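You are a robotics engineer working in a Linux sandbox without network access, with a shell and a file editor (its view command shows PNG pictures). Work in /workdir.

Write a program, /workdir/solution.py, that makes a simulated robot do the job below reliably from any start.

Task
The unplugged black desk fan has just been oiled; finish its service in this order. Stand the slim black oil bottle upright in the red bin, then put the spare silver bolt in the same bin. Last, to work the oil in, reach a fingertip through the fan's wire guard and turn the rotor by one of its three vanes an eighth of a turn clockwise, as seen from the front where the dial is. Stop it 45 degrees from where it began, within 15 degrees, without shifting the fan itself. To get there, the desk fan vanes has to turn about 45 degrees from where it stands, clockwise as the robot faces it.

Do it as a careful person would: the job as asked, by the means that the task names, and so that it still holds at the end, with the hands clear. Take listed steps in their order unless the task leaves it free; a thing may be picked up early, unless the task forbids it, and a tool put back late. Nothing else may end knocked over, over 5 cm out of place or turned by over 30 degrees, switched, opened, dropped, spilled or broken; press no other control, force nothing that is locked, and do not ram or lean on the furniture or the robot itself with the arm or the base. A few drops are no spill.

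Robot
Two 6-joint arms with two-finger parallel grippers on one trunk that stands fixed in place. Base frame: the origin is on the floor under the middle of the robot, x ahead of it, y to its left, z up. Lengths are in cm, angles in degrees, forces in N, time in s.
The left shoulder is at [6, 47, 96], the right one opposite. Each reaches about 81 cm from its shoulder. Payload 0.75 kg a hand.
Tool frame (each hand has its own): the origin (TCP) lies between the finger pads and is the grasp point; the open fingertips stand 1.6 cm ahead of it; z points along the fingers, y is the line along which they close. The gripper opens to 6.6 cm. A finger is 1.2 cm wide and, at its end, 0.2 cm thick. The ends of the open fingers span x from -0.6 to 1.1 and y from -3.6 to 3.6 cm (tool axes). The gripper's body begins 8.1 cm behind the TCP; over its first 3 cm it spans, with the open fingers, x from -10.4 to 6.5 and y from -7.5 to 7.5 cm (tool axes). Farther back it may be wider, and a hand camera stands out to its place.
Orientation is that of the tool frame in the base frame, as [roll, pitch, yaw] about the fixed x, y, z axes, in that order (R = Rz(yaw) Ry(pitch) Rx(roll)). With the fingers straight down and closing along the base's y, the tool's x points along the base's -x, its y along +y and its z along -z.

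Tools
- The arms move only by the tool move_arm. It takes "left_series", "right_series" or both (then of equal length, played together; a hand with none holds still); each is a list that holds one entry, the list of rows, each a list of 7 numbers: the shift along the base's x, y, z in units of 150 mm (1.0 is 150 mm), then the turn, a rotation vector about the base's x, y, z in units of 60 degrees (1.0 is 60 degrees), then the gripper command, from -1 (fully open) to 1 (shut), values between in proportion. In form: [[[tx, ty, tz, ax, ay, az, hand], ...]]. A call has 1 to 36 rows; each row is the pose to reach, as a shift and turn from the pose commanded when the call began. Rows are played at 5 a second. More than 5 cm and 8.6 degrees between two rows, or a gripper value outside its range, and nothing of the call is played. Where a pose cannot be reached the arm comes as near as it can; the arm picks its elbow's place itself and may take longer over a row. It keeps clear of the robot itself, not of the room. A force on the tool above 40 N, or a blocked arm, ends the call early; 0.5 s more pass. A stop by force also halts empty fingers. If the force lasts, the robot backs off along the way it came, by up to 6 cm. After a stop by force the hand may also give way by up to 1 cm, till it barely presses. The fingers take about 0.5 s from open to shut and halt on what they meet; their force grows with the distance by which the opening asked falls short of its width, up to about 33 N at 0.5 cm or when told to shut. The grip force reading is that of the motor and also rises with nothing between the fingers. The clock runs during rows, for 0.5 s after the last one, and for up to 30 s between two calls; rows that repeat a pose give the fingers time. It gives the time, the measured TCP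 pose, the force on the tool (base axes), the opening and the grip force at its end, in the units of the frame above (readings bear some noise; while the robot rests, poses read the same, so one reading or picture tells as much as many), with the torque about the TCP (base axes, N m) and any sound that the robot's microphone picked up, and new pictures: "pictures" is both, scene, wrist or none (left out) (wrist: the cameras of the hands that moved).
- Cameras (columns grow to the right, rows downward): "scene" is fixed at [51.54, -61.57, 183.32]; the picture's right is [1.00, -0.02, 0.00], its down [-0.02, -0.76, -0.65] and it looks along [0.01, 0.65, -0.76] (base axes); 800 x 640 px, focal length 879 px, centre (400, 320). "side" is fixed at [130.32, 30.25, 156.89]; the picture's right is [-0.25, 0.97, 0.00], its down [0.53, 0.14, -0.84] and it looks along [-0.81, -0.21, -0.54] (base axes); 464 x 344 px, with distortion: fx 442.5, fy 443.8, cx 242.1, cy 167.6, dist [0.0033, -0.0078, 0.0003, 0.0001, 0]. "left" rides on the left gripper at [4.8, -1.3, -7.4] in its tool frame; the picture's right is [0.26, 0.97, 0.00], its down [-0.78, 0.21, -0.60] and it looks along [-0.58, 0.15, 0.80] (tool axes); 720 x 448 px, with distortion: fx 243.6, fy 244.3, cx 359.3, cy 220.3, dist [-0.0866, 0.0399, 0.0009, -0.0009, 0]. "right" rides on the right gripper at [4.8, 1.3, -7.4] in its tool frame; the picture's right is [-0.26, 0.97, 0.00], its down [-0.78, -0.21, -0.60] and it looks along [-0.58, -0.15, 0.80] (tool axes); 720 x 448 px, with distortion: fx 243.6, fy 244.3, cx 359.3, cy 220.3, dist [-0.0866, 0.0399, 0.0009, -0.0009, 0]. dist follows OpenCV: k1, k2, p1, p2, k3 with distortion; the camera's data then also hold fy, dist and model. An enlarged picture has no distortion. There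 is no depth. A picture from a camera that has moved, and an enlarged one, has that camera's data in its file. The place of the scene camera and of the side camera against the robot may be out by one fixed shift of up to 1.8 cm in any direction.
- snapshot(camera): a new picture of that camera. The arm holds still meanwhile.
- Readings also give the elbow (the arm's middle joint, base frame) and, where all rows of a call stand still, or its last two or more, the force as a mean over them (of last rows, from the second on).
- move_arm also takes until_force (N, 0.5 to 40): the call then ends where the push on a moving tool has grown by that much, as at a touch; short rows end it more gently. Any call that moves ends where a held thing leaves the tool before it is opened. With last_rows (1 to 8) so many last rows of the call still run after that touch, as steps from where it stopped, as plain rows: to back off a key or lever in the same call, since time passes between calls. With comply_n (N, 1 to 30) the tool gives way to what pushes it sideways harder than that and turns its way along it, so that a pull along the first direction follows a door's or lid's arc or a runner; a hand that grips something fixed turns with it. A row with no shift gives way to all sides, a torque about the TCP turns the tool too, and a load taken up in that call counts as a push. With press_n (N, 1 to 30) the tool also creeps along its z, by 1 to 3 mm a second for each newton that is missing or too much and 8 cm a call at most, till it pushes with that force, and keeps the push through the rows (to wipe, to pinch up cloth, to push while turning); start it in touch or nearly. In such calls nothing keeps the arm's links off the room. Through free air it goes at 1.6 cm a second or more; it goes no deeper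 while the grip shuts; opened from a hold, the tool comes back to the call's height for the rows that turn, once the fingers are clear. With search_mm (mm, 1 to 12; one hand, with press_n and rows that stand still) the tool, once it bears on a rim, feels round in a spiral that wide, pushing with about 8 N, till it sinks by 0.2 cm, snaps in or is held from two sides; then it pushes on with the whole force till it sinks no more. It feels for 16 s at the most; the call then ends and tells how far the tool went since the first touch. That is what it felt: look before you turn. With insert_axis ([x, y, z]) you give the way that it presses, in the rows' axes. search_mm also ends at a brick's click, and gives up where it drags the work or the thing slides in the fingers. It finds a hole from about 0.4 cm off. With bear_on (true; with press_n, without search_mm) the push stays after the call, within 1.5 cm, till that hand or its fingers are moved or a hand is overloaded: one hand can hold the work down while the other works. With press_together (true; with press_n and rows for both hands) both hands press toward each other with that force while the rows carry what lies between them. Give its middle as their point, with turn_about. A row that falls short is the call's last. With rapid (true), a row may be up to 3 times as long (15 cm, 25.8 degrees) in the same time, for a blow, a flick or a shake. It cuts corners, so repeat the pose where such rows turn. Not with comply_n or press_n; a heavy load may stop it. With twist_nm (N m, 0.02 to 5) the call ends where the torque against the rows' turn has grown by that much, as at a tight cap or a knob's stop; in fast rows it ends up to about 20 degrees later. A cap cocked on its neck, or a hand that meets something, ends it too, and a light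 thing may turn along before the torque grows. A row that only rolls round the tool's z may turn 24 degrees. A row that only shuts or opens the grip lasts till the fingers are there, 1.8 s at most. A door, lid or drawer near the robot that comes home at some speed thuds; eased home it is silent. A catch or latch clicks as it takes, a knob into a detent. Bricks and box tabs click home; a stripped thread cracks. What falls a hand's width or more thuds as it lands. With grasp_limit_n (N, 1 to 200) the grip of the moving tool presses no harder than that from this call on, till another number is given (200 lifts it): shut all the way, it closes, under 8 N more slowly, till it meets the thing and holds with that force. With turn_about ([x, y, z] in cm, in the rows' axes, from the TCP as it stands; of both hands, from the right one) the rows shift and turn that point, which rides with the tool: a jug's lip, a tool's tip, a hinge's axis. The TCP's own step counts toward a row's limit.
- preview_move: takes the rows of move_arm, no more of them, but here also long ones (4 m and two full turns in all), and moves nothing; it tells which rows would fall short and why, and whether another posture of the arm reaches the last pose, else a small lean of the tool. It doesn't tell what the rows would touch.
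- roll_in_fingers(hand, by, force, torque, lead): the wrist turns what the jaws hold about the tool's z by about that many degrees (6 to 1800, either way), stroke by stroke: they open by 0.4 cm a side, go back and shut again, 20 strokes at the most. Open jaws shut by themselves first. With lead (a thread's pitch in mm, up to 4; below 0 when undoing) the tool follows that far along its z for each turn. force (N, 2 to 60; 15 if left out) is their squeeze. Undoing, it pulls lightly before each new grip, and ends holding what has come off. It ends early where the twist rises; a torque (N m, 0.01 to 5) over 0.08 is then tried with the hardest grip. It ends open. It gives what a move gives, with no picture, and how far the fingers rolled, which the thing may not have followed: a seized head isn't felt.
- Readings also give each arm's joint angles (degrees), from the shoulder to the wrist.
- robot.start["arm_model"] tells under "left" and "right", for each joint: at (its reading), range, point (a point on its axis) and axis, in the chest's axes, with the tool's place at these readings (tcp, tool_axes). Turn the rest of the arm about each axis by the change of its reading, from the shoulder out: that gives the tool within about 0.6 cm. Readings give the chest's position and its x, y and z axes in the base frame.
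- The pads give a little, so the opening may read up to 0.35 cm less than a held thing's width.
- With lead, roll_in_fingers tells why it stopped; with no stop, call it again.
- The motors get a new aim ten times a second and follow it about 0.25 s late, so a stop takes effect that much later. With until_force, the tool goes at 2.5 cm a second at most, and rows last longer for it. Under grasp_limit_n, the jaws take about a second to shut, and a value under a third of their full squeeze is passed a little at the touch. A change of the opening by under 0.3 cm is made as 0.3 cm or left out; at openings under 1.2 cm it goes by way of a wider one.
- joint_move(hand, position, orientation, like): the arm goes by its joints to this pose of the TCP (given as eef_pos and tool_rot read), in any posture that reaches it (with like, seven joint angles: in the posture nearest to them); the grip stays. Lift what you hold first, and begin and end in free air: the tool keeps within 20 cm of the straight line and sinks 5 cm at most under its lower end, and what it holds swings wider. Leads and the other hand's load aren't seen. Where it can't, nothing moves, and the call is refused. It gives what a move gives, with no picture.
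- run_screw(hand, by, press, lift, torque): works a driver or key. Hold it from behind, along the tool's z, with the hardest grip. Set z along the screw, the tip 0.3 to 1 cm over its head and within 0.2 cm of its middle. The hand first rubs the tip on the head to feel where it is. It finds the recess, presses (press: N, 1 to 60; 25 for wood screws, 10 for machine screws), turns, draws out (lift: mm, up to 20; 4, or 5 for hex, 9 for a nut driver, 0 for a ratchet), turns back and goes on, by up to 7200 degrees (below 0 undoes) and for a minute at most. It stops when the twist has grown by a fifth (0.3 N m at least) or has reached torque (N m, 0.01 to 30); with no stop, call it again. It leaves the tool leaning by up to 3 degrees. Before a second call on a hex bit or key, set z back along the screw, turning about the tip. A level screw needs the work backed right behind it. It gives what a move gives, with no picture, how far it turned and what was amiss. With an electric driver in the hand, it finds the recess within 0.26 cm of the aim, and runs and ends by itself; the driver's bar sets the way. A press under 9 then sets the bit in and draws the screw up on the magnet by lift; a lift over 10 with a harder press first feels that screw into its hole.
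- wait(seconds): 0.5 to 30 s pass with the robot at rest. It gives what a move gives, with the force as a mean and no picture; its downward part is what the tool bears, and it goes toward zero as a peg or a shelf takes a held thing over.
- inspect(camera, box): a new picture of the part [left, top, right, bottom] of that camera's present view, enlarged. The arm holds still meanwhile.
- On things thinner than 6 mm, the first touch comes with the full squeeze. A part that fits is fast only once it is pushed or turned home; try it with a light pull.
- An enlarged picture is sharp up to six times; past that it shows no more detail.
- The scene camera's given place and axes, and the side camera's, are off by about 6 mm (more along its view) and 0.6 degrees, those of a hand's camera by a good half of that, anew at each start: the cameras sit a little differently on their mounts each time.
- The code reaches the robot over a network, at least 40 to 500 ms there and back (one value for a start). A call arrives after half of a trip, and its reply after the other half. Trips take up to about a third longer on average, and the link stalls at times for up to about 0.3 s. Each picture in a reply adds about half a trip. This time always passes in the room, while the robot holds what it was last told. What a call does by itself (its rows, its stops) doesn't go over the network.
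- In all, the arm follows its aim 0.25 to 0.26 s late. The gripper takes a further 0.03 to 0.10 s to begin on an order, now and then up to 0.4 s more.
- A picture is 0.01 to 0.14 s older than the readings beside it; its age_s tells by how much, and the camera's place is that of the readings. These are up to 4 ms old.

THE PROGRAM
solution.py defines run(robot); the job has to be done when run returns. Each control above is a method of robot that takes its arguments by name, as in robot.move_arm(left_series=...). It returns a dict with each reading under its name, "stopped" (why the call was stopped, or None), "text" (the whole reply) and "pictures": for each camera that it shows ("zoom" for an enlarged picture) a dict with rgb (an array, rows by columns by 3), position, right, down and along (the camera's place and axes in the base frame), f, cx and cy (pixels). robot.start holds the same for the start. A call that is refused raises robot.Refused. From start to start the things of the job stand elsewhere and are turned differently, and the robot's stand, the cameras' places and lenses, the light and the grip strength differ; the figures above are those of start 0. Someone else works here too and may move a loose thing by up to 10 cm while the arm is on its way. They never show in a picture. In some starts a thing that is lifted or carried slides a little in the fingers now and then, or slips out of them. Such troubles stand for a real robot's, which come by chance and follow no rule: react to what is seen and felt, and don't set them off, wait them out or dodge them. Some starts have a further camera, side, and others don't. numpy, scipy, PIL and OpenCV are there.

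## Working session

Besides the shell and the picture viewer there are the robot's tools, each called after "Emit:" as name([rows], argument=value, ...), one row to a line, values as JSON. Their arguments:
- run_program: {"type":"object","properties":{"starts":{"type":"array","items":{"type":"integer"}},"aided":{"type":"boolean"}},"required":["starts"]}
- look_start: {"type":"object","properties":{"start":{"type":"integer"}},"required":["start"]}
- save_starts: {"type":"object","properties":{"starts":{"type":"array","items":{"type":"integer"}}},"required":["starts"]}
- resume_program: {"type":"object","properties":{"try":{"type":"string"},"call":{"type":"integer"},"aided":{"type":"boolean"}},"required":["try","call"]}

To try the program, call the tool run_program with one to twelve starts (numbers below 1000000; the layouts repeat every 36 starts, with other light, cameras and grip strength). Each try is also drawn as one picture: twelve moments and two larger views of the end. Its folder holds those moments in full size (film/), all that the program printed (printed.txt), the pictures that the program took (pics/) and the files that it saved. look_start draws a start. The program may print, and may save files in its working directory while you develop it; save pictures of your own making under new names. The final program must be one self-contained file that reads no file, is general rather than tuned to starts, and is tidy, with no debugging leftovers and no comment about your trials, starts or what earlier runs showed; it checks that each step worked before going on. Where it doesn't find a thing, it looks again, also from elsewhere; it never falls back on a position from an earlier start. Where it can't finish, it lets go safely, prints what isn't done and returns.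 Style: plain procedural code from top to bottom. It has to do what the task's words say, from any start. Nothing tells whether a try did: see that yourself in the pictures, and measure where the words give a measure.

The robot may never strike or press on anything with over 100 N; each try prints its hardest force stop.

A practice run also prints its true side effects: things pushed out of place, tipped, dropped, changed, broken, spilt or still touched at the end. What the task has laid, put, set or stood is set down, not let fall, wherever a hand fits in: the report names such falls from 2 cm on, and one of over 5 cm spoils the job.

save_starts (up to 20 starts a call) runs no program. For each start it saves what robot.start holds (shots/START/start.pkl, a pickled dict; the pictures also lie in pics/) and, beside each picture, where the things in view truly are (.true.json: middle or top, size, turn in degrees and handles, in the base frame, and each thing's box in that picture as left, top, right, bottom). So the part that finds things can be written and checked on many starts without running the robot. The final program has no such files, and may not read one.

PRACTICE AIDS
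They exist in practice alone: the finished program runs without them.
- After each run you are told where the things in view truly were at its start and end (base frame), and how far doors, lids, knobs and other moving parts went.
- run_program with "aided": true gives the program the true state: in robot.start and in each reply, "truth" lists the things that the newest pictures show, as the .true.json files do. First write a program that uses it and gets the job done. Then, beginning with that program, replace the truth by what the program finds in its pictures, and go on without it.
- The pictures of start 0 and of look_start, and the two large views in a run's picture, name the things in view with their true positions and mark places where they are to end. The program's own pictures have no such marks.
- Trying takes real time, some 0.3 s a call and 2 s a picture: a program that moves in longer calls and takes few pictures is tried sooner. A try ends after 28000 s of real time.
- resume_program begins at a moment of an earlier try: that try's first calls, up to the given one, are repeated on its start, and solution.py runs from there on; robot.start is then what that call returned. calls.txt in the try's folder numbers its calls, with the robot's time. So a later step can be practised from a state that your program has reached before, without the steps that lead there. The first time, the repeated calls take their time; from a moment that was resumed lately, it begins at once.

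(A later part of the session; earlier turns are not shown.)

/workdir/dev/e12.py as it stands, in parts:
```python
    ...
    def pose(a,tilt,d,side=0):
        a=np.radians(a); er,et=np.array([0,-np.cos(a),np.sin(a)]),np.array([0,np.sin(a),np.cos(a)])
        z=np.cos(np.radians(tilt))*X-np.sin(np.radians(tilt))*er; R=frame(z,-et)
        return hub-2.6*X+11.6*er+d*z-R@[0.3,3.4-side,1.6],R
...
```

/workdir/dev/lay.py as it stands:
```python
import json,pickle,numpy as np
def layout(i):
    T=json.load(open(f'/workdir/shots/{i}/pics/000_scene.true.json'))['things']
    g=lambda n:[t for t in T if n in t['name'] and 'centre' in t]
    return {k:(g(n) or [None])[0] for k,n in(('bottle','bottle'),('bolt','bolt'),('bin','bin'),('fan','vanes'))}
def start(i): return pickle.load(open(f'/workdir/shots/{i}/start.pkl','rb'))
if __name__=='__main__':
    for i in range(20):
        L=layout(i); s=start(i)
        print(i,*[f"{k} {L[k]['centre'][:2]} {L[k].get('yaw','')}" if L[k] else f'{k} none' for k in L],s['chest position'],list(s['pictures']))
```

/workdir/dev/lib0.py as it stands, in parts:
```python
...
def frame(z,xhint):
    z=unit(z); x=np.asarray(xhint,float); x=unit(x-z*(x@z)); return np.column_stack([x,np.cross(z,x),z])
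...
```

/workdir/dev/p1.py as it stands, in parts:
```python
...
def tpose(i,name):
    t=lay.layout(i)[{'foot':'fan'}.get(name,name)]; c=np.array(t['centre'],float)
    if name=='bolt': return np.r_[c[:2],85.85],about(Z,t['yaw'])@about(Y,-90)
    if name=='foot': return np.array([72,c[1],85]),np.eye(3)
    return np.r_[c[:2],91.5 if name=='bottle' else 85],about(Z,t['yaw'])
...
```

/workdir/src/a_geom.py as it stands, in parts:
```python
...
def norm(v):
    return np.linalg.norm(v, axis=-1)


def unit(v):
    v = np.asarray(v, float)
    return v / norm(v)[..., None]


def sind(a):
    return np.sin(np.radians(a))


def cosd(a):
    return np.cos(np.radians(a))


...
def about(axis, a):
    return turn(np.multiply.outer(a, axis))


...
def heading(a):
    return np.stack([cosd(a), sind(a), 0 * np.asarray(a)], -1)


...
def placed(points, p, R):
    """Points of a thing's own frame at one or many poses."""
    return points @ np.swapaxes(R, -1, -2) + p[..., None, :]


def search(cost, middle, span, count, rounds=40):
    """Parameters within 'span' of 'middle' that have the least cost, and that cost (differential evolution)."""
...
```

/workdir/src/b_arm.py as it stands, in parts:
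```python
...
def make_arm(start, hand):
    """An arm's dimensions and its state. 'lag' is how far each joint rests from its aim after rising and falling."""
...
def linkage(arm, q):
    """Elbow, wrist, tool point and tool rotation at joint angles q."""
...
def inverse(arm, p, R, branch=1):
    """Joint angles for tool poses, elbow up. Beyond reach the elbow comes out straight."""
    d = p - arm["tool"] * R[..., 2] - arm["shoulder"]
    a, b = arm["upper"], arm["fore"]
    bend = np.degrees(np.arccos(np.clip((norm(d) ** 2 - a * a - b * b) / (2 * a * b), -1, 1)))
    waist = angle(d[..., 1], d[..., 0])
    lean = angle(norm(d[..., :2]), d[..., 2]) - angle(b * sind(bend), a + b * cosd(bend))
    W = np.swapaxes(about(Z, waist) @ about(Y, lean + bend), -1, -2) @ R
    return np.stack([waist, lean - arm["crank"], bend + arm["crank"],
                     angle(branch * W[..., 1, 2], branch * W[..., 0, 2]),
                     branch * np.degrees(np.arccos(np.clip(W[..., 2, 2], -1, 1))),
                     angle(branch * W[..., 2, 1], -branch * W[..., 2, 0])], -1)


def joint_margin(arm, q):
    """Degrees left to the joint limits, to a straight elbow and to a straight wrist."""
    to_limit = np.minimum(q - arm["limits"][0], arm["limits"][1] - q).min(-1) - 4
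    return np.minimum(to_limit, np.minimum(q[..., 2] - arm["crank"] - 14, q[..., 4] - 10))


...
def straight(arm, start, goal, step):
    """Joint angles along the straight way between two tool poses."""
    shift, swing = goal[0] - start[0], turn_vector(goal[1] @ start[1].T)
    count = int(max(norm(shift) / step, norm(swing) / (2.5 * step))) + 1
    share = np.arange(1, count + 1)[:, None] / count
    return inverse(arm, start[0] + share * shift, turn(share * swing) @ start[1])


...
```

View /workdir/v/m.png

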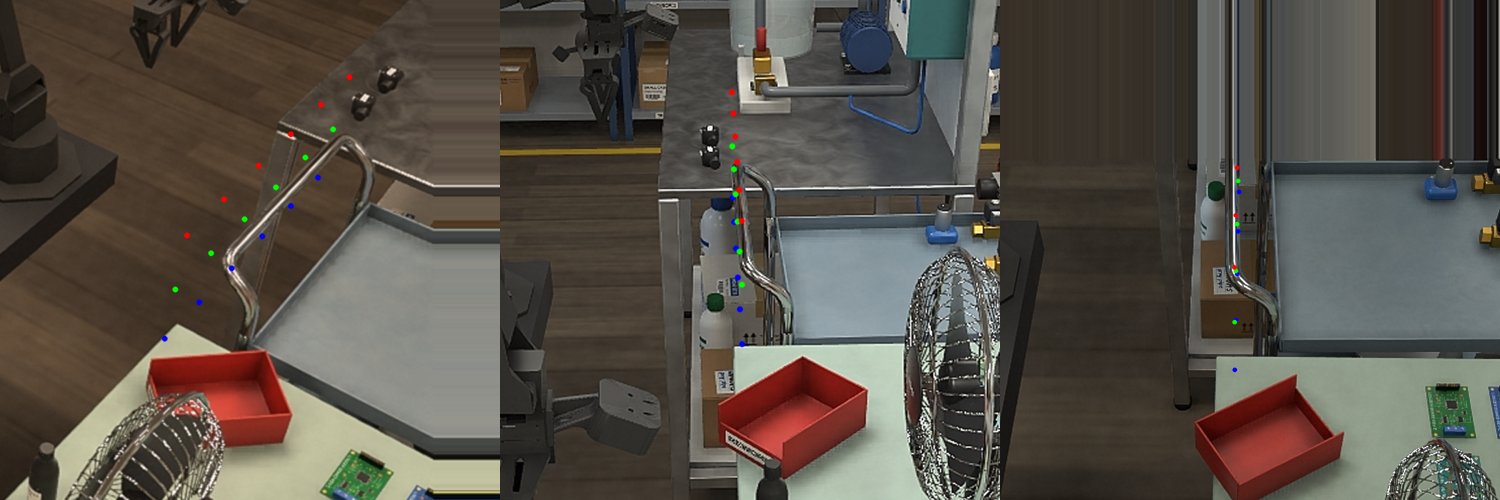

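```bash
cd /workdir && python - <<'E'
s=open('src/b_arm.py').read()
s=s.replace('''    """Joint angles for tool poses, elbow up. Beyond reach the elbow comes out straight."""''','''    """Joint angles for tool poses, elbow up. Beyond reach the elbow comes out bent the wrong way."""''')
s=s.replace('''    bend = np.degrees(np.arccos(np.clip((norm(d) ** 2 - a * a - b * b) / (2 * a * b), -1, 1)))
''','''    short = ((a + b) ** 2 - norm(d) ** 2) / (2 * a * b)
    bend = np.sign(short) * np.degrees(np.arccos(np.maximum(1 - np.abs(short), -1)))
''')
open('src/b_arm.py','w').write(s)
E
cat > src/f_plan.py <<'E'
# ---------------------------------------------------------------- planning
# 'world' holds the pose of each thing that has been found. A 'hold' is a thing's middle and axis in the tool frame.

RODS = {"bottle": dict(radius=1.75, half=5.2, grip=(0.3, 0, 0.2), along=(1.6, 0.8), wide=6.4, widths=(2.9, 3.9)),
        "bolt": dict(radius=0.85, half=2.2, grip=(0.32, 0, 0.85), along=(0, 0.1), wide=3.4, widths=(0.5, 2.1))}
STANDING = 6.5
FOOT_TO_RIM = np.array([-3.6, 0, 26.5])

# Balls (x, y, z, radius) that fill a finger, counted from its pad, and the rest of the hand.
FINGER_BALLS = np.array([(0.3, 0.2, 1.1, 0.5), (-0.35, 0.65, -0.5, 0.55), (0.7, 0.65, -0.5, 0.55), (-0.8, 1.2, -2.5, 0.9),
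                         (0.8, 1.2, -2.5, 0.9), (-1.3, 1.8, -5, 1.3), (0.3, 1.8, -5, 1.3), (2, 1.8, -5, 1.3),
                         (0, 2, -7.5, 2.2), (0, 1.9, -10, 2.5)])
HAND_BALLS = np.array([(0, 0, -11, 4), (0, 0, -15, 3.6), (0, 0, -20, 3.6), (-5, 0, -12, 2), (-8.6, 0, -11.3, 3),
                       (5, 0, -8.3, 1.9)])


def box_distance(a, b):
    return np.hypot(np.maximum(a, 0), np.maximum(b, 0)) + np.minimum(np.maximum(a, b), 0)


def distance(name, pose, points):
    """How far points are from a thing; the foot stands for the whole fan."""
    x, y, z = np.moveaxis((points - pose[0]) @ pose[1], -1, 0)
    if name == "bin":
        wall = box_distance(np.abs(x) - BIN[0] + 0.15, np.abs(y) - BIN[1] + 0.15)
        return box_distance(np.abs(wall) - 0.15, z - BIN[2])
    if name == "foot":
        guard = box_distance(np.abs(x - FOOT_TO_RIM[0]) - 1.5, np.hypot(y, z - FOOT_TO_RIM[2]) - 10.5) - 3
        columns = [box_distance(np.hypot(x - at, y) - r, z - h) for at, r, h in ((0, 10.3, 1.5), (-6.3, 3.5, 5.7), (6, 7, 34))]
        return np.min([guard] + columns, 0)
    return np.sqrt(x * x + y * y + np.maximum(np.abs(z) - RODS[name]["half"], 0) ** 2) - RODS[name]["radius"]


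def tight(room):
    """1 where no room is left, falling toward 0 with more room."""
    return np.exp(-np.maximum(room, 0)) - np.minimum(room, 0)


def strain(arm, world, q, opening, load=None, landing=False):
    """How near the arm, and its load (name, hold), come to limits and things. Under 1 nothing touches."""
    elbow, wrist, p, R = linkage(arm, q)
    finger = FINGER_BALLS + [0, opening / 2, 0, 0]
    balls = np.r_[finger, finger * [1, -1, 1, 1], HAND_BALLS]
    centres = [placed(balls[:, :3], p, R), wrist[..., None, :] + np.c_[[0.2, 0.4, 0.65]] * (elbow - wrist)[..., None, :]]
    radii, may_land = np.r_[balls[:, 3], 3.6, 3.6, 3], np.r_[balls[:, 2] > -1, 0, 0, 0]
    if load:
        rod, (middle, axis) = RODS[load[0]], load[1]
        centres.append(placed(middle[..., None, :] + np.c_[np.linspace(-1, 1, 5)] * rod["half"] * axis[..., None, :], p, R))
        radii, may_land = np.r_[radii, [rod["radius"]] * 5], np.r_[may_land, [1] * 5]
    centres = np.concatenate(centres, -2)
    total = tight(joint_margin(arm, q) / 9)
    total += tight((centres[..., 2] - radii - world["table"] + 4 * landing * may_land).min(-1) / 0.8)
    for name, scale in (("foot", 1.3), ("bin", 0.8), ("bottle", 0.9), ("bolt", 0.7)):
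        if name in world:
            total += tight((distance(name, world[name], centres) - radii).min(-1) / scale)
    return total


def without(world, name):
    return {key: value for key, value in world.items() if key != name}


def rod_frame(axis, toward):
    side = unit(np.cross(axis, toward) + 1e-9)
    return np.stack([np.cross(side, axis), side, axis + 0 * side], -1)


def grasp_pose(arm, middle, axis, hold, roll):
    """The tool pose for a hold on a thing. With no roll it comes from the shoulder if the thing stands, else from above."""
    stands = np.abs(axis[..., 2]) > 0.7
    toward = np.where(stands[..., None], middle - arm["shoulder"], -Z)
    R = rod_frame(axis, toward) @ about(Z, roll * (1 + 3 * stands)) @ np.swapaxes(rod_frame(hold[1], Z), -1, -2)
    return middle - (R @ hold[0][..., None])[..., 0], R


def station_cost(arm, world, name, middle, axis, hold, roll):
    """How tight it is to take a thing from a place or leave it there, and to come and go with it and without."""
    p, R = grasp_pose(arm, middle, axis, hold, roll)
    rod = RODS[name]
    empty = inverse(arm, p - np.multiply.outer([0, 4, 8, 13], R[..., 2]), R)
    laden = inverse(arm, p + np.array([0, 3.5, 8])[:, None, None] * Z, R)
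    costs = np.r_[strain(arm, world, empty, rod["wide"], landing=True),
                  strain(arm, world, laden, rod["widths"][1], (name, hold), landing=True)]
    slope = np.degrees(np.arccos(-R[..., 2, 2]))
    return costs.max(0) + 0.2 * (roll / 20) ** 2 + 0.1 * (slope / 50) ** 2


def make_hold(name, along, slant):
    axis = np.stack([-sind(slant), 0 * slant, -cosd(slant)], -1)
    return RODS[name]["grip"] - along[..., None] * axis, axis


def make_spot(world, name, in_bin, u, v, yaw, incline):
    """The middle and the axis of a thing that is set down in the bin or on the table."""
    p, R = (world["bin"][0] + 0.3 * Z, world["bin"][1]) if in_bin else (np.array([0, 0, world["table"]]), np.eye(3))
    if name == "bottle":
        return p + np.stack([u, v, STANDING + 0 * u], -1) @ R.T, np.tile(R[:, 2], (len(u), 1))
    axis = heading(yaw) * cosd(incline)[:, None] + sind(incline)[:, None] * Z
    return p + np.stack([u, v, RODS[name]["radius"] + 2.7 * np.abs(axis[:, 2])], -1) @ R.T, axis


def plan_carry(arm, world, name, partner=None, hold=None, guess=None):
    """Choose a hold, unless one is given, and a spot: in the bin, or on the table where the partner arm can take over."""
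    others, rod = without(world, name), RODS[name]

    def unpack(x):
        along, slant, roll, *spot, spot_roll, partner_slant, partner_roll = x.T
        return (hold or make_hold(name, along, slant), roll, make_spot(world, name, partner is None, *spot), spot_roll,
                make_hold(name, 0 * along + rod["along"][0], partner_slant), partner_roll)

    def cost(x):
        held, roll, spot, spot_roll, partner_hold, partner_roll = unpack(x)
        total = station_cost(arm, others, name, *spot, held, spot_roll) + 0.3 * spot[1][:, 2] ** 2 * (name == "bolt")
        if hold is None:
            total += station_cost(arm, others, name, world[name][0], world[name][1][:, 2], held, roll)
            total += tight((np.abs(x[:, 1]) - 20) / 5)
        if partner is not None:
            total += station_cost(partner, others, name, *spot, partner_hold, partner_roll)
            total += 0.5 * tight((spot[0][:, 0] - TABLE_FRONT - 3) / 1.5)
        elif name == "bottle":
            away = unit(world["bin"][0] - arm["shoulder"] * [1, np.sign(arm["shoulder"][1]), 1])
            total += 0.2 - 0.04 * (spot[0] - world["bin"][0]) @ (away * [1, 1, 0])
        return total

    place = [(0, 4.5), (0, 6.7)] if partner is None else [(TABLE_FRONT + 9, 6), (0, 18)]
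    slant = (0, 110) if name == "bottle" else (0, 140)
    partner_slant = (50, 15) if name == "bottle" else (90, 50)
    middle, span = np.array([rod["along"], slant, (0, 25), *place, (0, 180), (0, 30), (0, 25), partner_slant, (0, 25)]).T
    if guess is not None:
        low, high = np.maximum(guess - span / 4, middle - span), np.minimum(guess + span / 4, middle + span)
        middle, span = (low + high) / 2, (high - low) / 2
    x, least = search(cost, middle, span, 3000 if guess is None else 500, 60 if guess is None else 30)
    held, roll, spot, spot_roll, _, _ = unpack(x[None])
    return dict(arm=arm, partner=partner, x=x, cost=least, hold=hold or (held[0][0], held[1][0]), roll=roll[0],
                spot=(spot[0][0], spot[1][0]), spot_roll=spot_roll[0])


E
cat > dev/q1.py <<'E'
from env import *
import p1
def world_of(i):
    w={n:p1.tpose(i,n) for n in('bottle','bolt','bin','foot')}; w['foot']=(w['foot'][0]+.9*X,np.eye(3)); w['table']=85.; return w
def tell(pl,w,name):
    a=pl['arm']; t=grasp_pose(a,w[name][0],w[name][1][:,2],pl['hold'],pl['roll']); l=grasp_pose(a,*pl['spot'],pl['hold'],pl['spot_roll'])
    sl=lambda R:np.degrees(np.arccos(-R[2,2]))
    return '%s%s %.2f'%(a['hand'][0].upper(),'>' if pl['partner'] else '',pl['cost']),'slope %d/%d slant %d roll %d/%d spot %s inc %d'%(sl(t[1]),sl(l[1]),pl['x'][1],pl['roll'],pl['spot_roll'],pl['x'][3:5].round(1),pl['x'][6]*(name=='bolt'))
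if __name__=='__main__':
  s=lay.start(0); L,Rr=make_arm(s,'left'),make_arm(s,'right')
  for i in map(int,sys.argv[1:]):
    w=world_of(i)
    for name in('bottle','bolt'):
        for leg in range(2):
            t=time.time(); P=[plan_carry(L,w,name),plan_carry(Rr,w,name)]; best=min(P,key=lambda p:p['cost'])
            if best['cost']>0.9 and leg==0:
                P.append(plan_carry(Rr,w,name,L)); best=min(P,key=lambda p:p['cost'])
            print(i,name,[tell(p,w,name)[0] for p in P],*tell(best,w,name),'%.1fs'%(time.time()-t))
            w[name]=(best['spot'][0],rod_frame(unit(best['spot'][1]*([1,1,0] if name=='bolt' else 1)),X+.1*Y))
            if not best['partner']: break
E
cd dev && (OMP_NUM_THREADS=1 python q1.py 0 1 2 3 4 5 6 7 8 9 > /tmp/a.txt & OMP_NUM_THREADS=1 python q1.py 10 11 12 13 14 15 16 17 18 19 > /tmp/b.txt; wait; cat /tmp/a.txt /tmp/b.txt)
```

```text
0 bottle ['L 0.54', 'R 7.61'] L 0.54 slope 48/48 slant 48 roll 0/-3 spot [1.2 3.4] inc 0 2.0s
0 bolt ['L 2.63', 'R 8.53', 'R> 1.17'] R> 1.17 slope 19/41 slant 101 roll -15/9 spot [54.  -0.3] inc 29 3.3s
0 bolt ['L 1.27', 'R 8.32'] L 1.27 slope 47/17 slant 137 roll -6/0 spot [-2.  -3.1] inc -29 1.9s
1 bottle ['L 0.66', 'R 0.86'] L 0.66 slope 55/55 slant 55 roll 3/-8 spot [-1.  -3.2] inc 0 1.9s
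1 bolt ['L 15.89', 'R 2.03', 'R> 1.04'] R> 1.04 slope 15/19 slant -74 roll 2/18 spot [53.3 -6.9] inc 24 3.5s
1 bolt ['L 1.20', 'R 2.28'] L 1.20 slope 44/14 slant 134 roll 0/0 spot [1.5 2.9] inc -29 2.3s
2 bottle ['L 0.79', 'R 2.57'] L 0.79 slope 60/60 slant -60 roll -4/-8 spot [1.1 3.1] inc 0 1.9s
2 bolt ['L 13.22', 'R 4.07', 'R> 0.94'] R> 0.94 slope 27/48 slant 117 roll 0/6 spot [54.1  2. ] inc 21 3.5s
2 bolt ['L 1.15', 'R 4.37'] L 1.15 slope 43/12 slant 132 roll -9/0 spot [-1.5 -2.9] inc -29 1.8s
3 bottle ['L 0.96', 'R 0.96', 'R> 0.57'] R> 0.57 slope 41/41 slant 41 roll -8/0 spot [55.  -1.9] inc 0 3.3s
3 bottle ['L 0.51', 'R 0.97'] L 0.51 slope 47/47 slant 47 roll 0/6 spot [-1.2 -3.4] inc 0 1.9s
3 bolt ['L 11.54', 'R 2.06', 'R> 0.99'] R> 0.99 slope 4/25 slant -85 roll 1/13 spot [53.1 -5. ] inc 26 3.3s
3 bolt ['L 1.22', 'R 2.17'] L 1.22 slope 44/13 slant 133 roll -10/0 spot [1.5 2.9] inc -29 1.8s
4 bottle ['L 0.97', 'R 1.02', 'R> 0.59'] R> 0.59 slope 38/38 slant 38 roll -8/0 spot [54.5 -4. ] inc 0 3.3s
4 bottle ['L 0.59', 'R 1.03'] L 0.59 slope 49/49 slant 49 roll 0/4 spot [-1.  -3.1] inc 0 1.9s
4 bolt ['L 10.23', 'R 2.89', 'R> 1.60'] R> 1.60 slope 20/36 slant 99 roll -18/10 spot [53.5 -4.4] inc 25 3.3s
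4 bolt ['L 1.36', 'R 2.31'] L 1.36 slope 48/17 slant 137 roll -6/0 spot [2.  3.2] inc -29 2.0s
5 bottle ['L 1.05', 'R 0.77'] R 0.77 slope 56/56 slant -56 roll -8/-3 spot [-1.3  0.4] inc 0 2.0s
5 bolt ['L 14.18', 'R 1.96', 'R> 1.10'] R> 1.10 slope 1/25 slant -90 roll 1/9 spot [52.9 -8.4] inc 23 3.3s
5 bolt ['L 2.21', 'R 2.09'] R 2.09 slope 28/41 slant 117 roll 9/0 spot [-4.   6.5] inc 13 1.8s
6 bottle ['L 6.29', 'R 1.73', 'R> 0.69'] R> 0.69 slope 42/42 slant 42 roll -7/0 spot [54.8 -1.5] inc 0 3.3s
6 bottle ['L 0.54', 'R 1.64'] L 0.54 slope 46/46 slant 46 roll 0/-7 spot [-1.   0.7] inc 0 1.9s
6 bolt ['L 19.02', 'R 2.72', 'R> 1.04'] R> 1.04 slope 27/46 slant 117 roll -1/9 spot [53.8 -0.9] inc 18 3.2s
6 bolt ['L 1.48', 'R 2.87'] L 1.48 slope 48/18 slant 138 roll -5/0 spot [ 1.9 -3.2] inc -30 1.8s
7 bottle ['L 1.21', 'R 0.62'] R 0.62 slope 48/48 slant 48 roll 9/0 spot [ 1.5 -3.8] inc 0 1.9s
7 bolt ['L 17.87', 'R 2.10', 'R> 1.48'] R> 1.48 slope 9/20 slant 90 roll -9/11 spot [ 52.6 -10. ] inc 15 3.3s
7 bolt ['L 1.63', 'R 2.25'] L 1.63 slope 49/18 slant 138 roll 6/-2 spot [-1.8  2.2] inc -29 1.9s
8 bottle ['L 0.60', 'R 0.71'] L 0.60 slope 48/48 slant 48 roll 3/0 spot [0.  0.9] inc 0 2.0s
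8 bolt ['L 19.08', 'R 2.00', 'R> 1.11'] R> 1.11 slope 9/20 slant -80 roll 1/13 spot [52.3 -7.4] inc 25 3.3s
8 bolt ['L 2.05', 'R 2.18'] L 2.05 slope 48/34 slant 138 roll -5/-4 spot [ 1.8 -6.3] inc -13 2.0s
9 bottle ['L 1.83', 'R 1.14', 'R> 0.55'] R> 0.55 slope 41/41 slant 41 roll 9/0 spot [54.9 -1.8] inc 0 3.4s
9 bottle ['L 0.55', 'R 1.16'] L 0.55 slope 46/46 slant 46 roll 0/-8 spot [0.9 3. ] inc 0 1.9s
9 bolt ['L 10.21', 'R 2.95', 'R> 1.28'] R> 1.28 slope 16/32 slant -89 roll 16/14 spot [53.9 -2.6] inc 30 3.4s
9 bolt ['L 1.09', 'R 2.60'] L 1.09 slope 43/12 slant 132 roll -6/0 spot [-1.4 -2.9] inc -29 1.9s
10 bottle ['L 1.08', 'R 2.20', 'R> 0.55'] R> 0.55 slope 42/42 slant 42 roll -4/0 spot [54.9 -0.8] inc 0 3.4s
10 bottle ['L 0.57', 'R 2.22'] L 0.57 slope 47/47 slant 47 roll -2/0 spot [ 0.2 -0.5] inc 0 1.9s
10 bolt ['L 21.57', 'R 3.06', 'R> 0.88'] R> 0.88 slope 12/43 slant -77 roll 1/-9 spot [54.1  0.8] inc -29 3.3s
10 bolt ['L 1.97', 'R 3.34'] L 1.97 slope 38/28 slant -53 roll 13/-6 spot [2.2 6.3] inc 8 2.0s
11 bottle ['L 0.95', 'R 7.24', 'R> 0.55'] R> 0.55 slope 44/44 slant 44 roll -9/0 spot [54.8 -0.1] inc 0 3.6s
11 bottle ['L 0.50', 'R 7.34'] L 0.50 slope 44/44 slant 44 roll 0/0 spot [-0.8  2.6] inc 0 2.0s
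11 bolt ['L 5.29', 'R 7.73', 'R> 1.29'] R> 1.29 slope 23/45 slant 107 roll -16/8 spot [54.   1.2] inc 26 3.3s
11 bolt ['L 1.45', 'R 7.64'] L 1.45 slope 48/19 slant 138 roll -7/0 spot [ 2.  -3.3] inc -28 1.9s
12 bottle ['L 0.49', 'R 4.19'] L 0.49 slope 44/44 slant 44 roll 0/-5 spot [-1.1  3.1] inc 0 1.9s
12 bolt ['L 25.65', 'R 5.99', 'R> 1.06'] R> 1.06 slope 14/39 slant 76 roll 5/-14 spot [53.6  1.3] inc -23 3.9s
12 bolt ['L 1.90', 'R 7.11'] L 1.90 slope 46/15 slant 44 roll 8/-2 spot [ 1.7 -3.6] inc 30 1.9s
13 bottle ['L 0.67', 'R 0.78'] L 0.67 slope 50/50 slant 50 roll 2/-2 spot [-0.1  1.1] inc 0 1.9s
13 bolt ['L 9.73', 'R 2.21', 'R> 1.39'] R> 1.39 slope 13/31 slant 96 roll -11/8 spot [52.5 -8.3] inc 23 3.3s
13 bolt ['L 2.19', 'R 2.09'] R 2.09 slope 28/42 slant 117 roll 8/1 spot [ 4.2 -6.3] inc 14 1.9s
14 bottle ['L 0.66', 'R 1.51'] L 0.66 slope 47/47 slant 47 roll -5/0 spot [-0.3 -2.3] inc 0 2.0s
14 bolt ['L 9.04', 'R 2.59', 'R> 1.11'] R> 1.11 slope 18/43 slant -71 roll 1/-7 spot [52.9  3.9] inc -24 3.3s
14 bolt ['L 2.31', 'R 2.86'] L 2.31 slope 34/29 slant -59 roll 16/2 spot [-4.5 -6.2] inc 0 1.9s
15 bottle ['L 0.83', 'R 1.97'] L 0.83 slope 62/62 slant 62 roll 4/7 spot [-0.6  3.2] inc 0 2.0s
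15 bolt ['L 8.26', 'R 3.02', 'R> 0.87'] R> 0.87 slope 12/43 slant -77 roll 1/-8 spot [54.1  0.7] inc -30 3.2s
15 bolt ['L 1.76', 'R 3.34'] L 1.76 slope 51/22 slant -38 roll 2/6 spot [ 1.3 -1.3] inc 30 2.1s
16 bottle ['L 0.58', 'R 3.88'] L 0.58 slope 47/47 slant 47 roll 0/-4 spot [0.8 1.5] inc 0 1.9s
16 bolt ['L 19.94', 'R 5.28', 'R> 1.02'] R> 1.02 slope 13/33 slant -81 roll -9/-14 spot [54.  -2.6] inc -21 3.2s
16 bolt ['L 1.64', 'R 5.43'] L 1.64 slope 49/21 slant -40 roll 5/0 spot [-2.4 -3.4] inc 28 1.8s
17 bottle ['L 1.23', 'R 0.92', 'R> 0.57'] R> 0.57 slope 41/41 slant 41 roll -5/0 spot [55. -2.] inc 0 3.3s
17 bottle ['L 0.49', 'R 0.94'] L 0.49 slope 47/47 slant 47 roll 0/-4 spot [-1.1 -3.3] inc 0 1.9s
17 bolt ['L 19.21', 'R 2.06', 'R> 1.01'] R> 1.01 slope 1/31 slant -91 roll 0/11 spot [53.7 -6.6] inc 27 3.3s
17 bolt ['L 1.40', 'R 2.24'] L 1.40 slope 48/18 slant 138 roll -5/3 spot [1.7 2. ] inc -29 1.9s
18 bottle ['L 0.38', 'R 4.85'] L 0.38 slope 41/41 slant 41 roll 0/-6 spot [-1.3 -3.5] inc 0 1.9s
18 bolt ['L 10.97', 'R 7.39', 'R> 1.11'] R> 1.11 slope 34/48 slant -56 roll 1/-4 spot [53.5  4.4] inc -14 3.4s
18 bolt ['L 1.00', 'R 7.61'] L 1.00 slope 31/4 slant -62 roll 14/4 spot [0.  3.6] inc 28 2.0s
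19 bottle ['L 1.58', 'R 1.00', 'R> 0.56'] R> 0.56 slope 42/42 slant 42 roll -6/0 spot [54.6 -1.6] inc 0 3.4s
19 bottle ['L 0.48', 'R 1.00'] L 0.48 slope 46/46 slant 46 roll 0/7 spot [-1.1 -3.4] inc 0 1.9s
19 bolt ['L 17.34', 'R 2.16', 'R> 0.91'] R> 0.91 slope 3/29 slant -92 roll 2/12 spot [53.7 -4.7] inc 24 3.3s
19 bolt ['L 1.11', 'R 2.29'] L 1.11 slope 42/12 slant 132 roll -6/0 spot [1.4 2.8] inc -30 1.8s
```

```bash
cd /workdir && python - <<'E'
s=open('src/f_plan.py').read()
a=s.index('def tight'); b=s.index('def strain')
s=s[:a]+'''def tight(room):
    """Falls from 1 toward 0 as room grows, and is BLOCKED or more where next to none is left."""
    return np.where(room > 0.2, np.exp(-np.abs(room)), BLOCKED + 1 - room)


'''+s[b:]
s=s.replace("STANDING = 6.5\n","STANDING = 6.5\nBLOCKED = 5\n")
s=s.replace('''come to limits and things. Under 1 nothing touches."""''','''come to limits and things."""''')
s=s.replace("roll * (1 + 3 * stands)","roll * (1 + 2 * stands)")
a=s.index('def station_cost'); b=s.index('def make_hold')
s=s[:a]+'''def station_cost(arm, world, name, middle, axis, hold, roll, taking):
    """How tight it is to take a thing from a place or leave it there, and to come and go with it and without."""
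    p, R = grasp_pose(arm, middle, axis, hold, roll)
    rod = RODS[name]
    empty = inverse(arm, p - np.multiply.outer([0, 4, 8, 13], R[..., 2]), R)
    laden = inverse(arm, p + np.array([0, 3.5, 8])[:, None, None] * Z, R)
    costs = np.r_[strain(arm, world, empty, rod["opening"][taking], landing=True),
                  strain(arm, world, laden, rod["widths"][1], (name, hold), landing=True)]
    slope = np.degrees(np.arccos(-R[..., 2, 2].clip(-1, 1)))
    return costs.max(0) + (0.3 * (roll / 20) ** 2 + 0.1 * (slope / rod["slope"]) ** 3 if taking else 0.1 * (roll / 25) ** 2)


'''+s[b:]
s=s.replace("wide=6.4,","opening=(5.2, 6.6), slope=50,\n                       ").replace("wide=3.4,","opening=(2.4, 3.6), slope=32,\n                     ").replace("along=(0, 0.1)","along=(0, 0.9)")
s=s.replace('''held, spot_roll) + 0.3 * spot[1][:, 2] ** 2 * (name == "bolt")''','''held, spot_roll, False)
        total += (0.8 * spot[1][:, 2] ** 2 + 0.05 * x[:, 0] ** 2) * (name == "bolt")''')
s=s.replace("held, roll)\n            total += tight((np.abs","held, roll, True)\n            total += tight((np.abs").replace("partner_hold, partner_roll)\n            total += 0.5","partner_hold, partner_roll, True)\n            total += 0.5")
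s=s.replace("(spot[0][:, 0] - TABLE_FRONT - 3) / 1.5","(spot[0][:, 0] - TABLE_FRONT - 2.5) / 1.5")
s=s.replace("total += 0.2 - 0.04 * (spot","total += 0.6 - 0.12 * (spot")
s=s.replace("(0, 180), (0, 30), (0, 25), partner_slant","(0, 180), (0, 30), (0, 40), partner_slant")
s=s.replace("[(0, 4.5), (0, 6.7)]","[(0, 4.2), (0, 6.4)]")
open('src/f_plan.py','w').write(s)
E
cd dev && sed -i "s/best\['cost'\]>0.9/best['cost']>1.3/; s/'slope %d/'al %.1f slope %d/; s/inc %d'%(sl/inc %d'%(pl['x'][0],sl/" q1.py && (OMP_NUM_THREADS=1 python q1.py 0 1 2 3 4 5 6 7 8 9 > /tmp/a.txt & OMP_NUM_THREADS=1 python q1.py 10 11 12 13 14 15 16 17 18 19 > /tmp/b.txt; wait; cat /tmp/a.txt /tmp/b.txt | tr -d "'" | cut -c1-120)
```

```text
0 bottle [L 0.56, R 13.24] L 0.56 al 1.8 slope 47/47 slant 47 roll 0/0 spot [1.9 4.2] inc 0 2.8s
0 bolt [L 2.01, R 13.36, R> 1.27] R> 1.27 al -0.2 slope 19/36 slant 101 roll -15/23 spot [53.6  1.3] inc 17 4.9s
0 bolt [L 1.07, R 13.49] L 1.07 al -0.6 slope 33/25 slant 123 roll -3/13 spot [ 0.9 -1.2] inc -10 2.5s
1 bottle [L 0.70, R 1.21] L 0.70 al 1.7 slope 54/54 slant 54 roll 4/-10 spot [-2.  -4.2] inc 0 2.2s
1 bolt [L 25.23, R 6.74, R> 1.06] R> 1.06 al 0.2 slope 14/22 slant -75 roll 0/22 spot [53.1 -5.6] inc 13 3.6s
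1 bolt [L 1.13, R 7.18] L 1.13 al -0.7 slope 37/9 slant 127 roll 2/3 spot [1.3 2.7] inc -28 2.3s
2 bottle [L 0.86, R 7.80] L 0.86 al 1.8 slope 58/58 slant -58 roll -4/-10 spot [2.  3.8] inc 0 2.9s
2 bolt [L 21.97, R 12.18, R> 0.96] R> 0.96 al -0.3 slope 25/44 slant 115 roll 1/14 spot [53.4  3.1] inc 16 5.0s
2 bolt [L 0.96, R 12.52] L 0.96 al -0.8 slope 33/9 slant 123 roll -4/2 spot [-1.4 -3. ] inc -23 2.0s
3 bottle [L 1.01, R 1.38] L 1.01 al 2.0 slope 63/63 slant -63 roll 4/-10 spot [-1.3 -3.6] inc 0 2.2s
3 bolt [L 21.68, R 7.07, R> 1.04] R> 1.04 al 0.1 slope 10/22 slant -79 roll 0/22 spot [53.  -6.3] inc 12 3.6s
3 bolt [L 1.20, R 7.28] L 1.20 al -0.9 slope 38/12 slant 128 roll 2/2 spot [1.2 2.9] inc -26 2.2s
4 bottle [L 1.07, R 1.37] L 1.07 al 1.8 slope 65/65 slant 65 roll 4/-9 spot [-0.7 -3.8] inc 0 1.9s
4 bolt [L 15.44, R 7.74, R> 1.80] R> 1.80 al -0.3 slope 20/35 slant 100 roll -17/20 spot [52.8 -2.8] inc 17 3.4s
4 bolt [L 1.31, R 7.48] L 1.31 al -0.9 slope 42/17 slant 132 roll -1/0 spot [1.3 3.3] inc -25 1.9s
5 bottle [L 1.12, R 0.78] R 0.78 al 2.0 slope 63/63 slant 63 roll -10/-4 spot [-2.2 -4.3] inc 0 1.9s
5 bolt [L 22.80, R 6.64, R> 1.25] R> 1.25 al 0.1 slope 0/23 slant -90 roll 0/17 spot [52.5 -8. ] inc 15 3.3s
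5 bolt [L 1.53, R 7.03] L 1.53 al -0.5 slope 45/26 slant 135 roll 2/-1 spot [0.8 0.8] inc -19 1.9s
6 bottle [L 11.75, R 1.94, R> 0.62] R> 0.62 al 2.2 slope 41/41 slant 41 roll -7/0 spot [54.3 -1.8] inc 0 3.4s
6 bottle [L 0.72, R 1.83] L 0.72 al 1.6 slope 45/45 slant 45 roll 0/8 spot [-1.9 -2.8] inc 0 2.0s
6 bolt [L 30.88, R 7.71, R> 1.04] R> 1.04 al -0.4 slope 25/42 slant 115 roll -1/16 spot [53.3  1.1] inc 14 3.2s
6 bolt [L 1.11, R 7.96] L 1.11 al -0.9 slope 35/11 slant 125 roll -4/0 spot [1.6 3.5] inc -24 1.8s
7 bottle [L 1.53, R 0.91] R 0.91 al 1.8 slope 48/48 slant 48 roll -10/-1 spot [ 2.  -4.1] inc 0 1.9s
7 bolt [L 30.91, R 7.21, R> 1.83] R> 1.83 al -0.1 slope 33/30 slant -56 roll 1/30 spot [51.7 -9.3] inc 19 3.3s
7 bolt [L 1.54, R 7.39] L 1.54 al -0.9 slope 44/21 slant 133 roll 7/5 spot [1.  3.7] inc -22 1.9s
8 bottle [L 0.71, R 0.86] L 0.71 al 2.3 slope 56/56 slant 56 roll 7/3 spot [-1.7  4. ] inc 0 2.0s
8 bolt [L 33.88, R 6.76, R> 1.15] R> 1.15 al 0.0 slope 2/22 slant -87 roll 0/20 spot [51.7 -4.7] inc 13 3.5s
8 bolt [L 6.91, R 7.13] L 6.91 al -0.8 slope 37/37 slant 127 roll -1/-29 spot [ 1.5 -6. ] inc -11 2.5s
9 bottle [L 7.22, R 1.31, R> 0.50] R> 0.50 al 2.4 slope 42/42 slant 42 roll 9/0 spot [54.4 -1.4] inc 0 3.4s
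9 bottle [L 0.70, R 1.36] L 0.70 al 1.9 slope 45/45 slant 45 roll 0/10 spot [1.8 3.8] inc 0 2.1s
9 bolt [L 15.08, R 8.05, R> 1.38] R> 1.38 al -0.2 slope 14/27 slant -89 roll 14/24 spot [53.1 -2.3] inc 13 3.2s
9 bolt [L 0.92, R 7.89] L 0.92 al -0.9 slope 35/9 slant 125 roll 0/2 spot [-1.2 -2.8] inc -26 1.9s
10 bottle [L 1.15, R 2.75] L 1.15 al 2.4 slope 67/67 slant 67 roll -4/-7 spot [ 0.4 -4. ] inc 0 3.1s
10 bolt [L 36.24, R 8.18, R> 0.92] R> 0.92 al 0.4 slope 8/28 slant -83 roll 4/28 spot [52.9 -2. ] inc 13 5.1s
10 bolt [L 6.77, R 9.76] L 6.77 al -0.6 slope 33/34 slant 123 roll 0/27 spot [1.4 6. ] inc -10 2.0s
11 bottle [L 1.12, R 12.82] L 1.12 al 2.4 slope 64/64 slant 64 roll 4/9 spot [-0.8  3.4] inc 0 2.2s
11 bolt [L 10.73, R 12.68, R> 1.37] R> 1.37 al 0.0 slope 23/42 slant 109 roll -13/20 spot [53.5  2.5] inc 18 3.7s
11 bolt [L 1.40, R 12.82] L 1.40 al -0.9 slope 42/19 slant 132 roll -1/0 spot [ 1.7 -3.8] inc -23 1.9s
12 bottle [L 0.60, R 12.47] L 0.60 al 2.1 slope 44/44 slant 44 roll 0/-4 spot [-1.9  4.1] inc 0 1.9s
12 bolt [L 34.75, R 11.93, R> 0.88] R> 0.88 al 0.3 slope 13/29 slant -76 roll 0/30 spot [53.4 -1.2] inc 11 3.3s
12 bolt [L 1.02, R 12.97] L 1.02 al -0.9 slope 38/13 slant 128 roll 0/-2 spot [ 1.3 -2.9] inc -24 2.1s
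13 bottle [L 0.85, R 1.18] L 0.85 al 2.4 slope 53/53 slant 53 roll -4/0 spot [0.5 3.4] inc 0 1.9s
13 bolt [L 19.68, R 6.87, R> 1.53] R> 1.53 al 0.2 slope 12/24 slant -96 roll -10/15 spot [51.9 -7.7] inc 12 3.4s
13 bolt [L 7.13, R 6.90] R 6.90 al 0.0 slope 16/41 slant 101 roll 12/-30 spot [ 1.9 -6.2] inc 15 2.1s
14 bottle [L 0.95, R 2.01] L 0.95 al 2.4 slope 59/59 slant 59 roll -9/-4 spot [0.1 2.6] inc 0 2.0s
14 bolt [L 18.55, R 7.48, R> 0.95] R> 0.95 al 0.1 slope 14/29 slant -75 roll 1/30 spot [53.1 -1.3] inc 13 3.3s
14 bolt [L 6.81, R 8.69] L 6.81 al -0.4 slope 35/37 slant 125 roll 0/-26 spot [-3.8 -4.3] inc -6 1.9s
15 bottle [L 0.90, R 2.29] L 0.90 al 2.3 slope 60/60 slant -60 roll 4/10 spot [-1.2  3.3] inc 0 1.9s
15 bolt [L 13.04, R 8.41, R> 0.93] R> 0.93 al -0.1 slope 6/29 slant -83 roll 2/24 spot [53.  -1.7] inc -10 3.3s
15 bolt [L 6.78, R 8.95] L 6.78 al -0.5 slope 33/32 slant 123 roll 1/-22 spot [ 2.  -6.1] inc -8 1.9s
16 bottle [L 0.77, R 12.02] L 0.77 al 1.7 slope 47/47 slant 47 roll 0/-3 spot [1.7 3.5] inc 0 1.9s
16 bolt [L 28.91, R 12.07, R> 0.95] R> 0.95 al 0.1 slope 5/32 slant -92 roll -4/27 spot [53.3  0.6] inc 16 3.4s
16 bolt [L 6.58, R 12.79] L 6.58 al -0.7 slope 48/21 slant 138 roll 6/2 spot [-1.7 -3.2] inc -27 2.1s
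17 bottle [L 1.33, R 1.33, R> 0.49] R> 0.49 al 2.4 slope 40/40 slant 40 roll -5/0 spot [54.2 -2. ] inc 0 3.4s
17 bottle [L 0.46, R 1.35] L 0.46 al 2.3 slope 46/46 slant 46 roll 0/-3 spot [-2.  -4.2] inc 0 2.0s
17 bolt [L 28.78, R 6.71, R> 1.08] R> 1.08 al 0.1 slope 0/23 slant -89 roll 0/20 spot [52.9 -6.5] inc 12 3.4s
17 bolt [L 1.25, R 7.27] L 1.25 al -0.9 slope 39/15 slant 129 roll 2/7 spot [0.9 1.4] inc -25 2.0s
18 bottle [L 0.37, R 13.02] L 0.37 al 2.4 slope 41/41 slant 41 roll 0/-7 spot [-2.  -4.2] inc 0 2.0s
18 bolt [L 20.85, R 12.35, R> 1.15] R> 1.15 al 0.6 slope 33/33 slant -56 roll 1/27 spot [52.8  0.5] inc 10 3.5s
18 bolt [L 0.79, R 12.74] L 0.79 al -0.6 slope 29/6 slant 119 roll 4/-4 spot [0.5 2.3] inc -24 2.0s
19 bottle [L 1.63, R 1.42, R> 0.48] R> 0.48 al 2.3 slope 41/41 slant 41 roll -7/0 spot [54.2 -1.4] inc 0 3.4s
19 bottle [L 0.47, R 1.40] L 0.47 al 2.1 slope 45/45 slant 45 roll 0/-9 spot [-2.  -4.3] inc 0 2.0s
19 bolt [L 26.47, R 7.19, R> 0.96] R> 0.96 al 0.0 slope 4/24 slant -85 roll 1/23 spot [52.9 -4.2] inc 12 3.5s
19 bolt [L 0.93, R 7.27] L 0.93 al -0.9 slope 35/8 slant 125 roll 0/3 spot [1.  2.6] inc -27 2.1s
```

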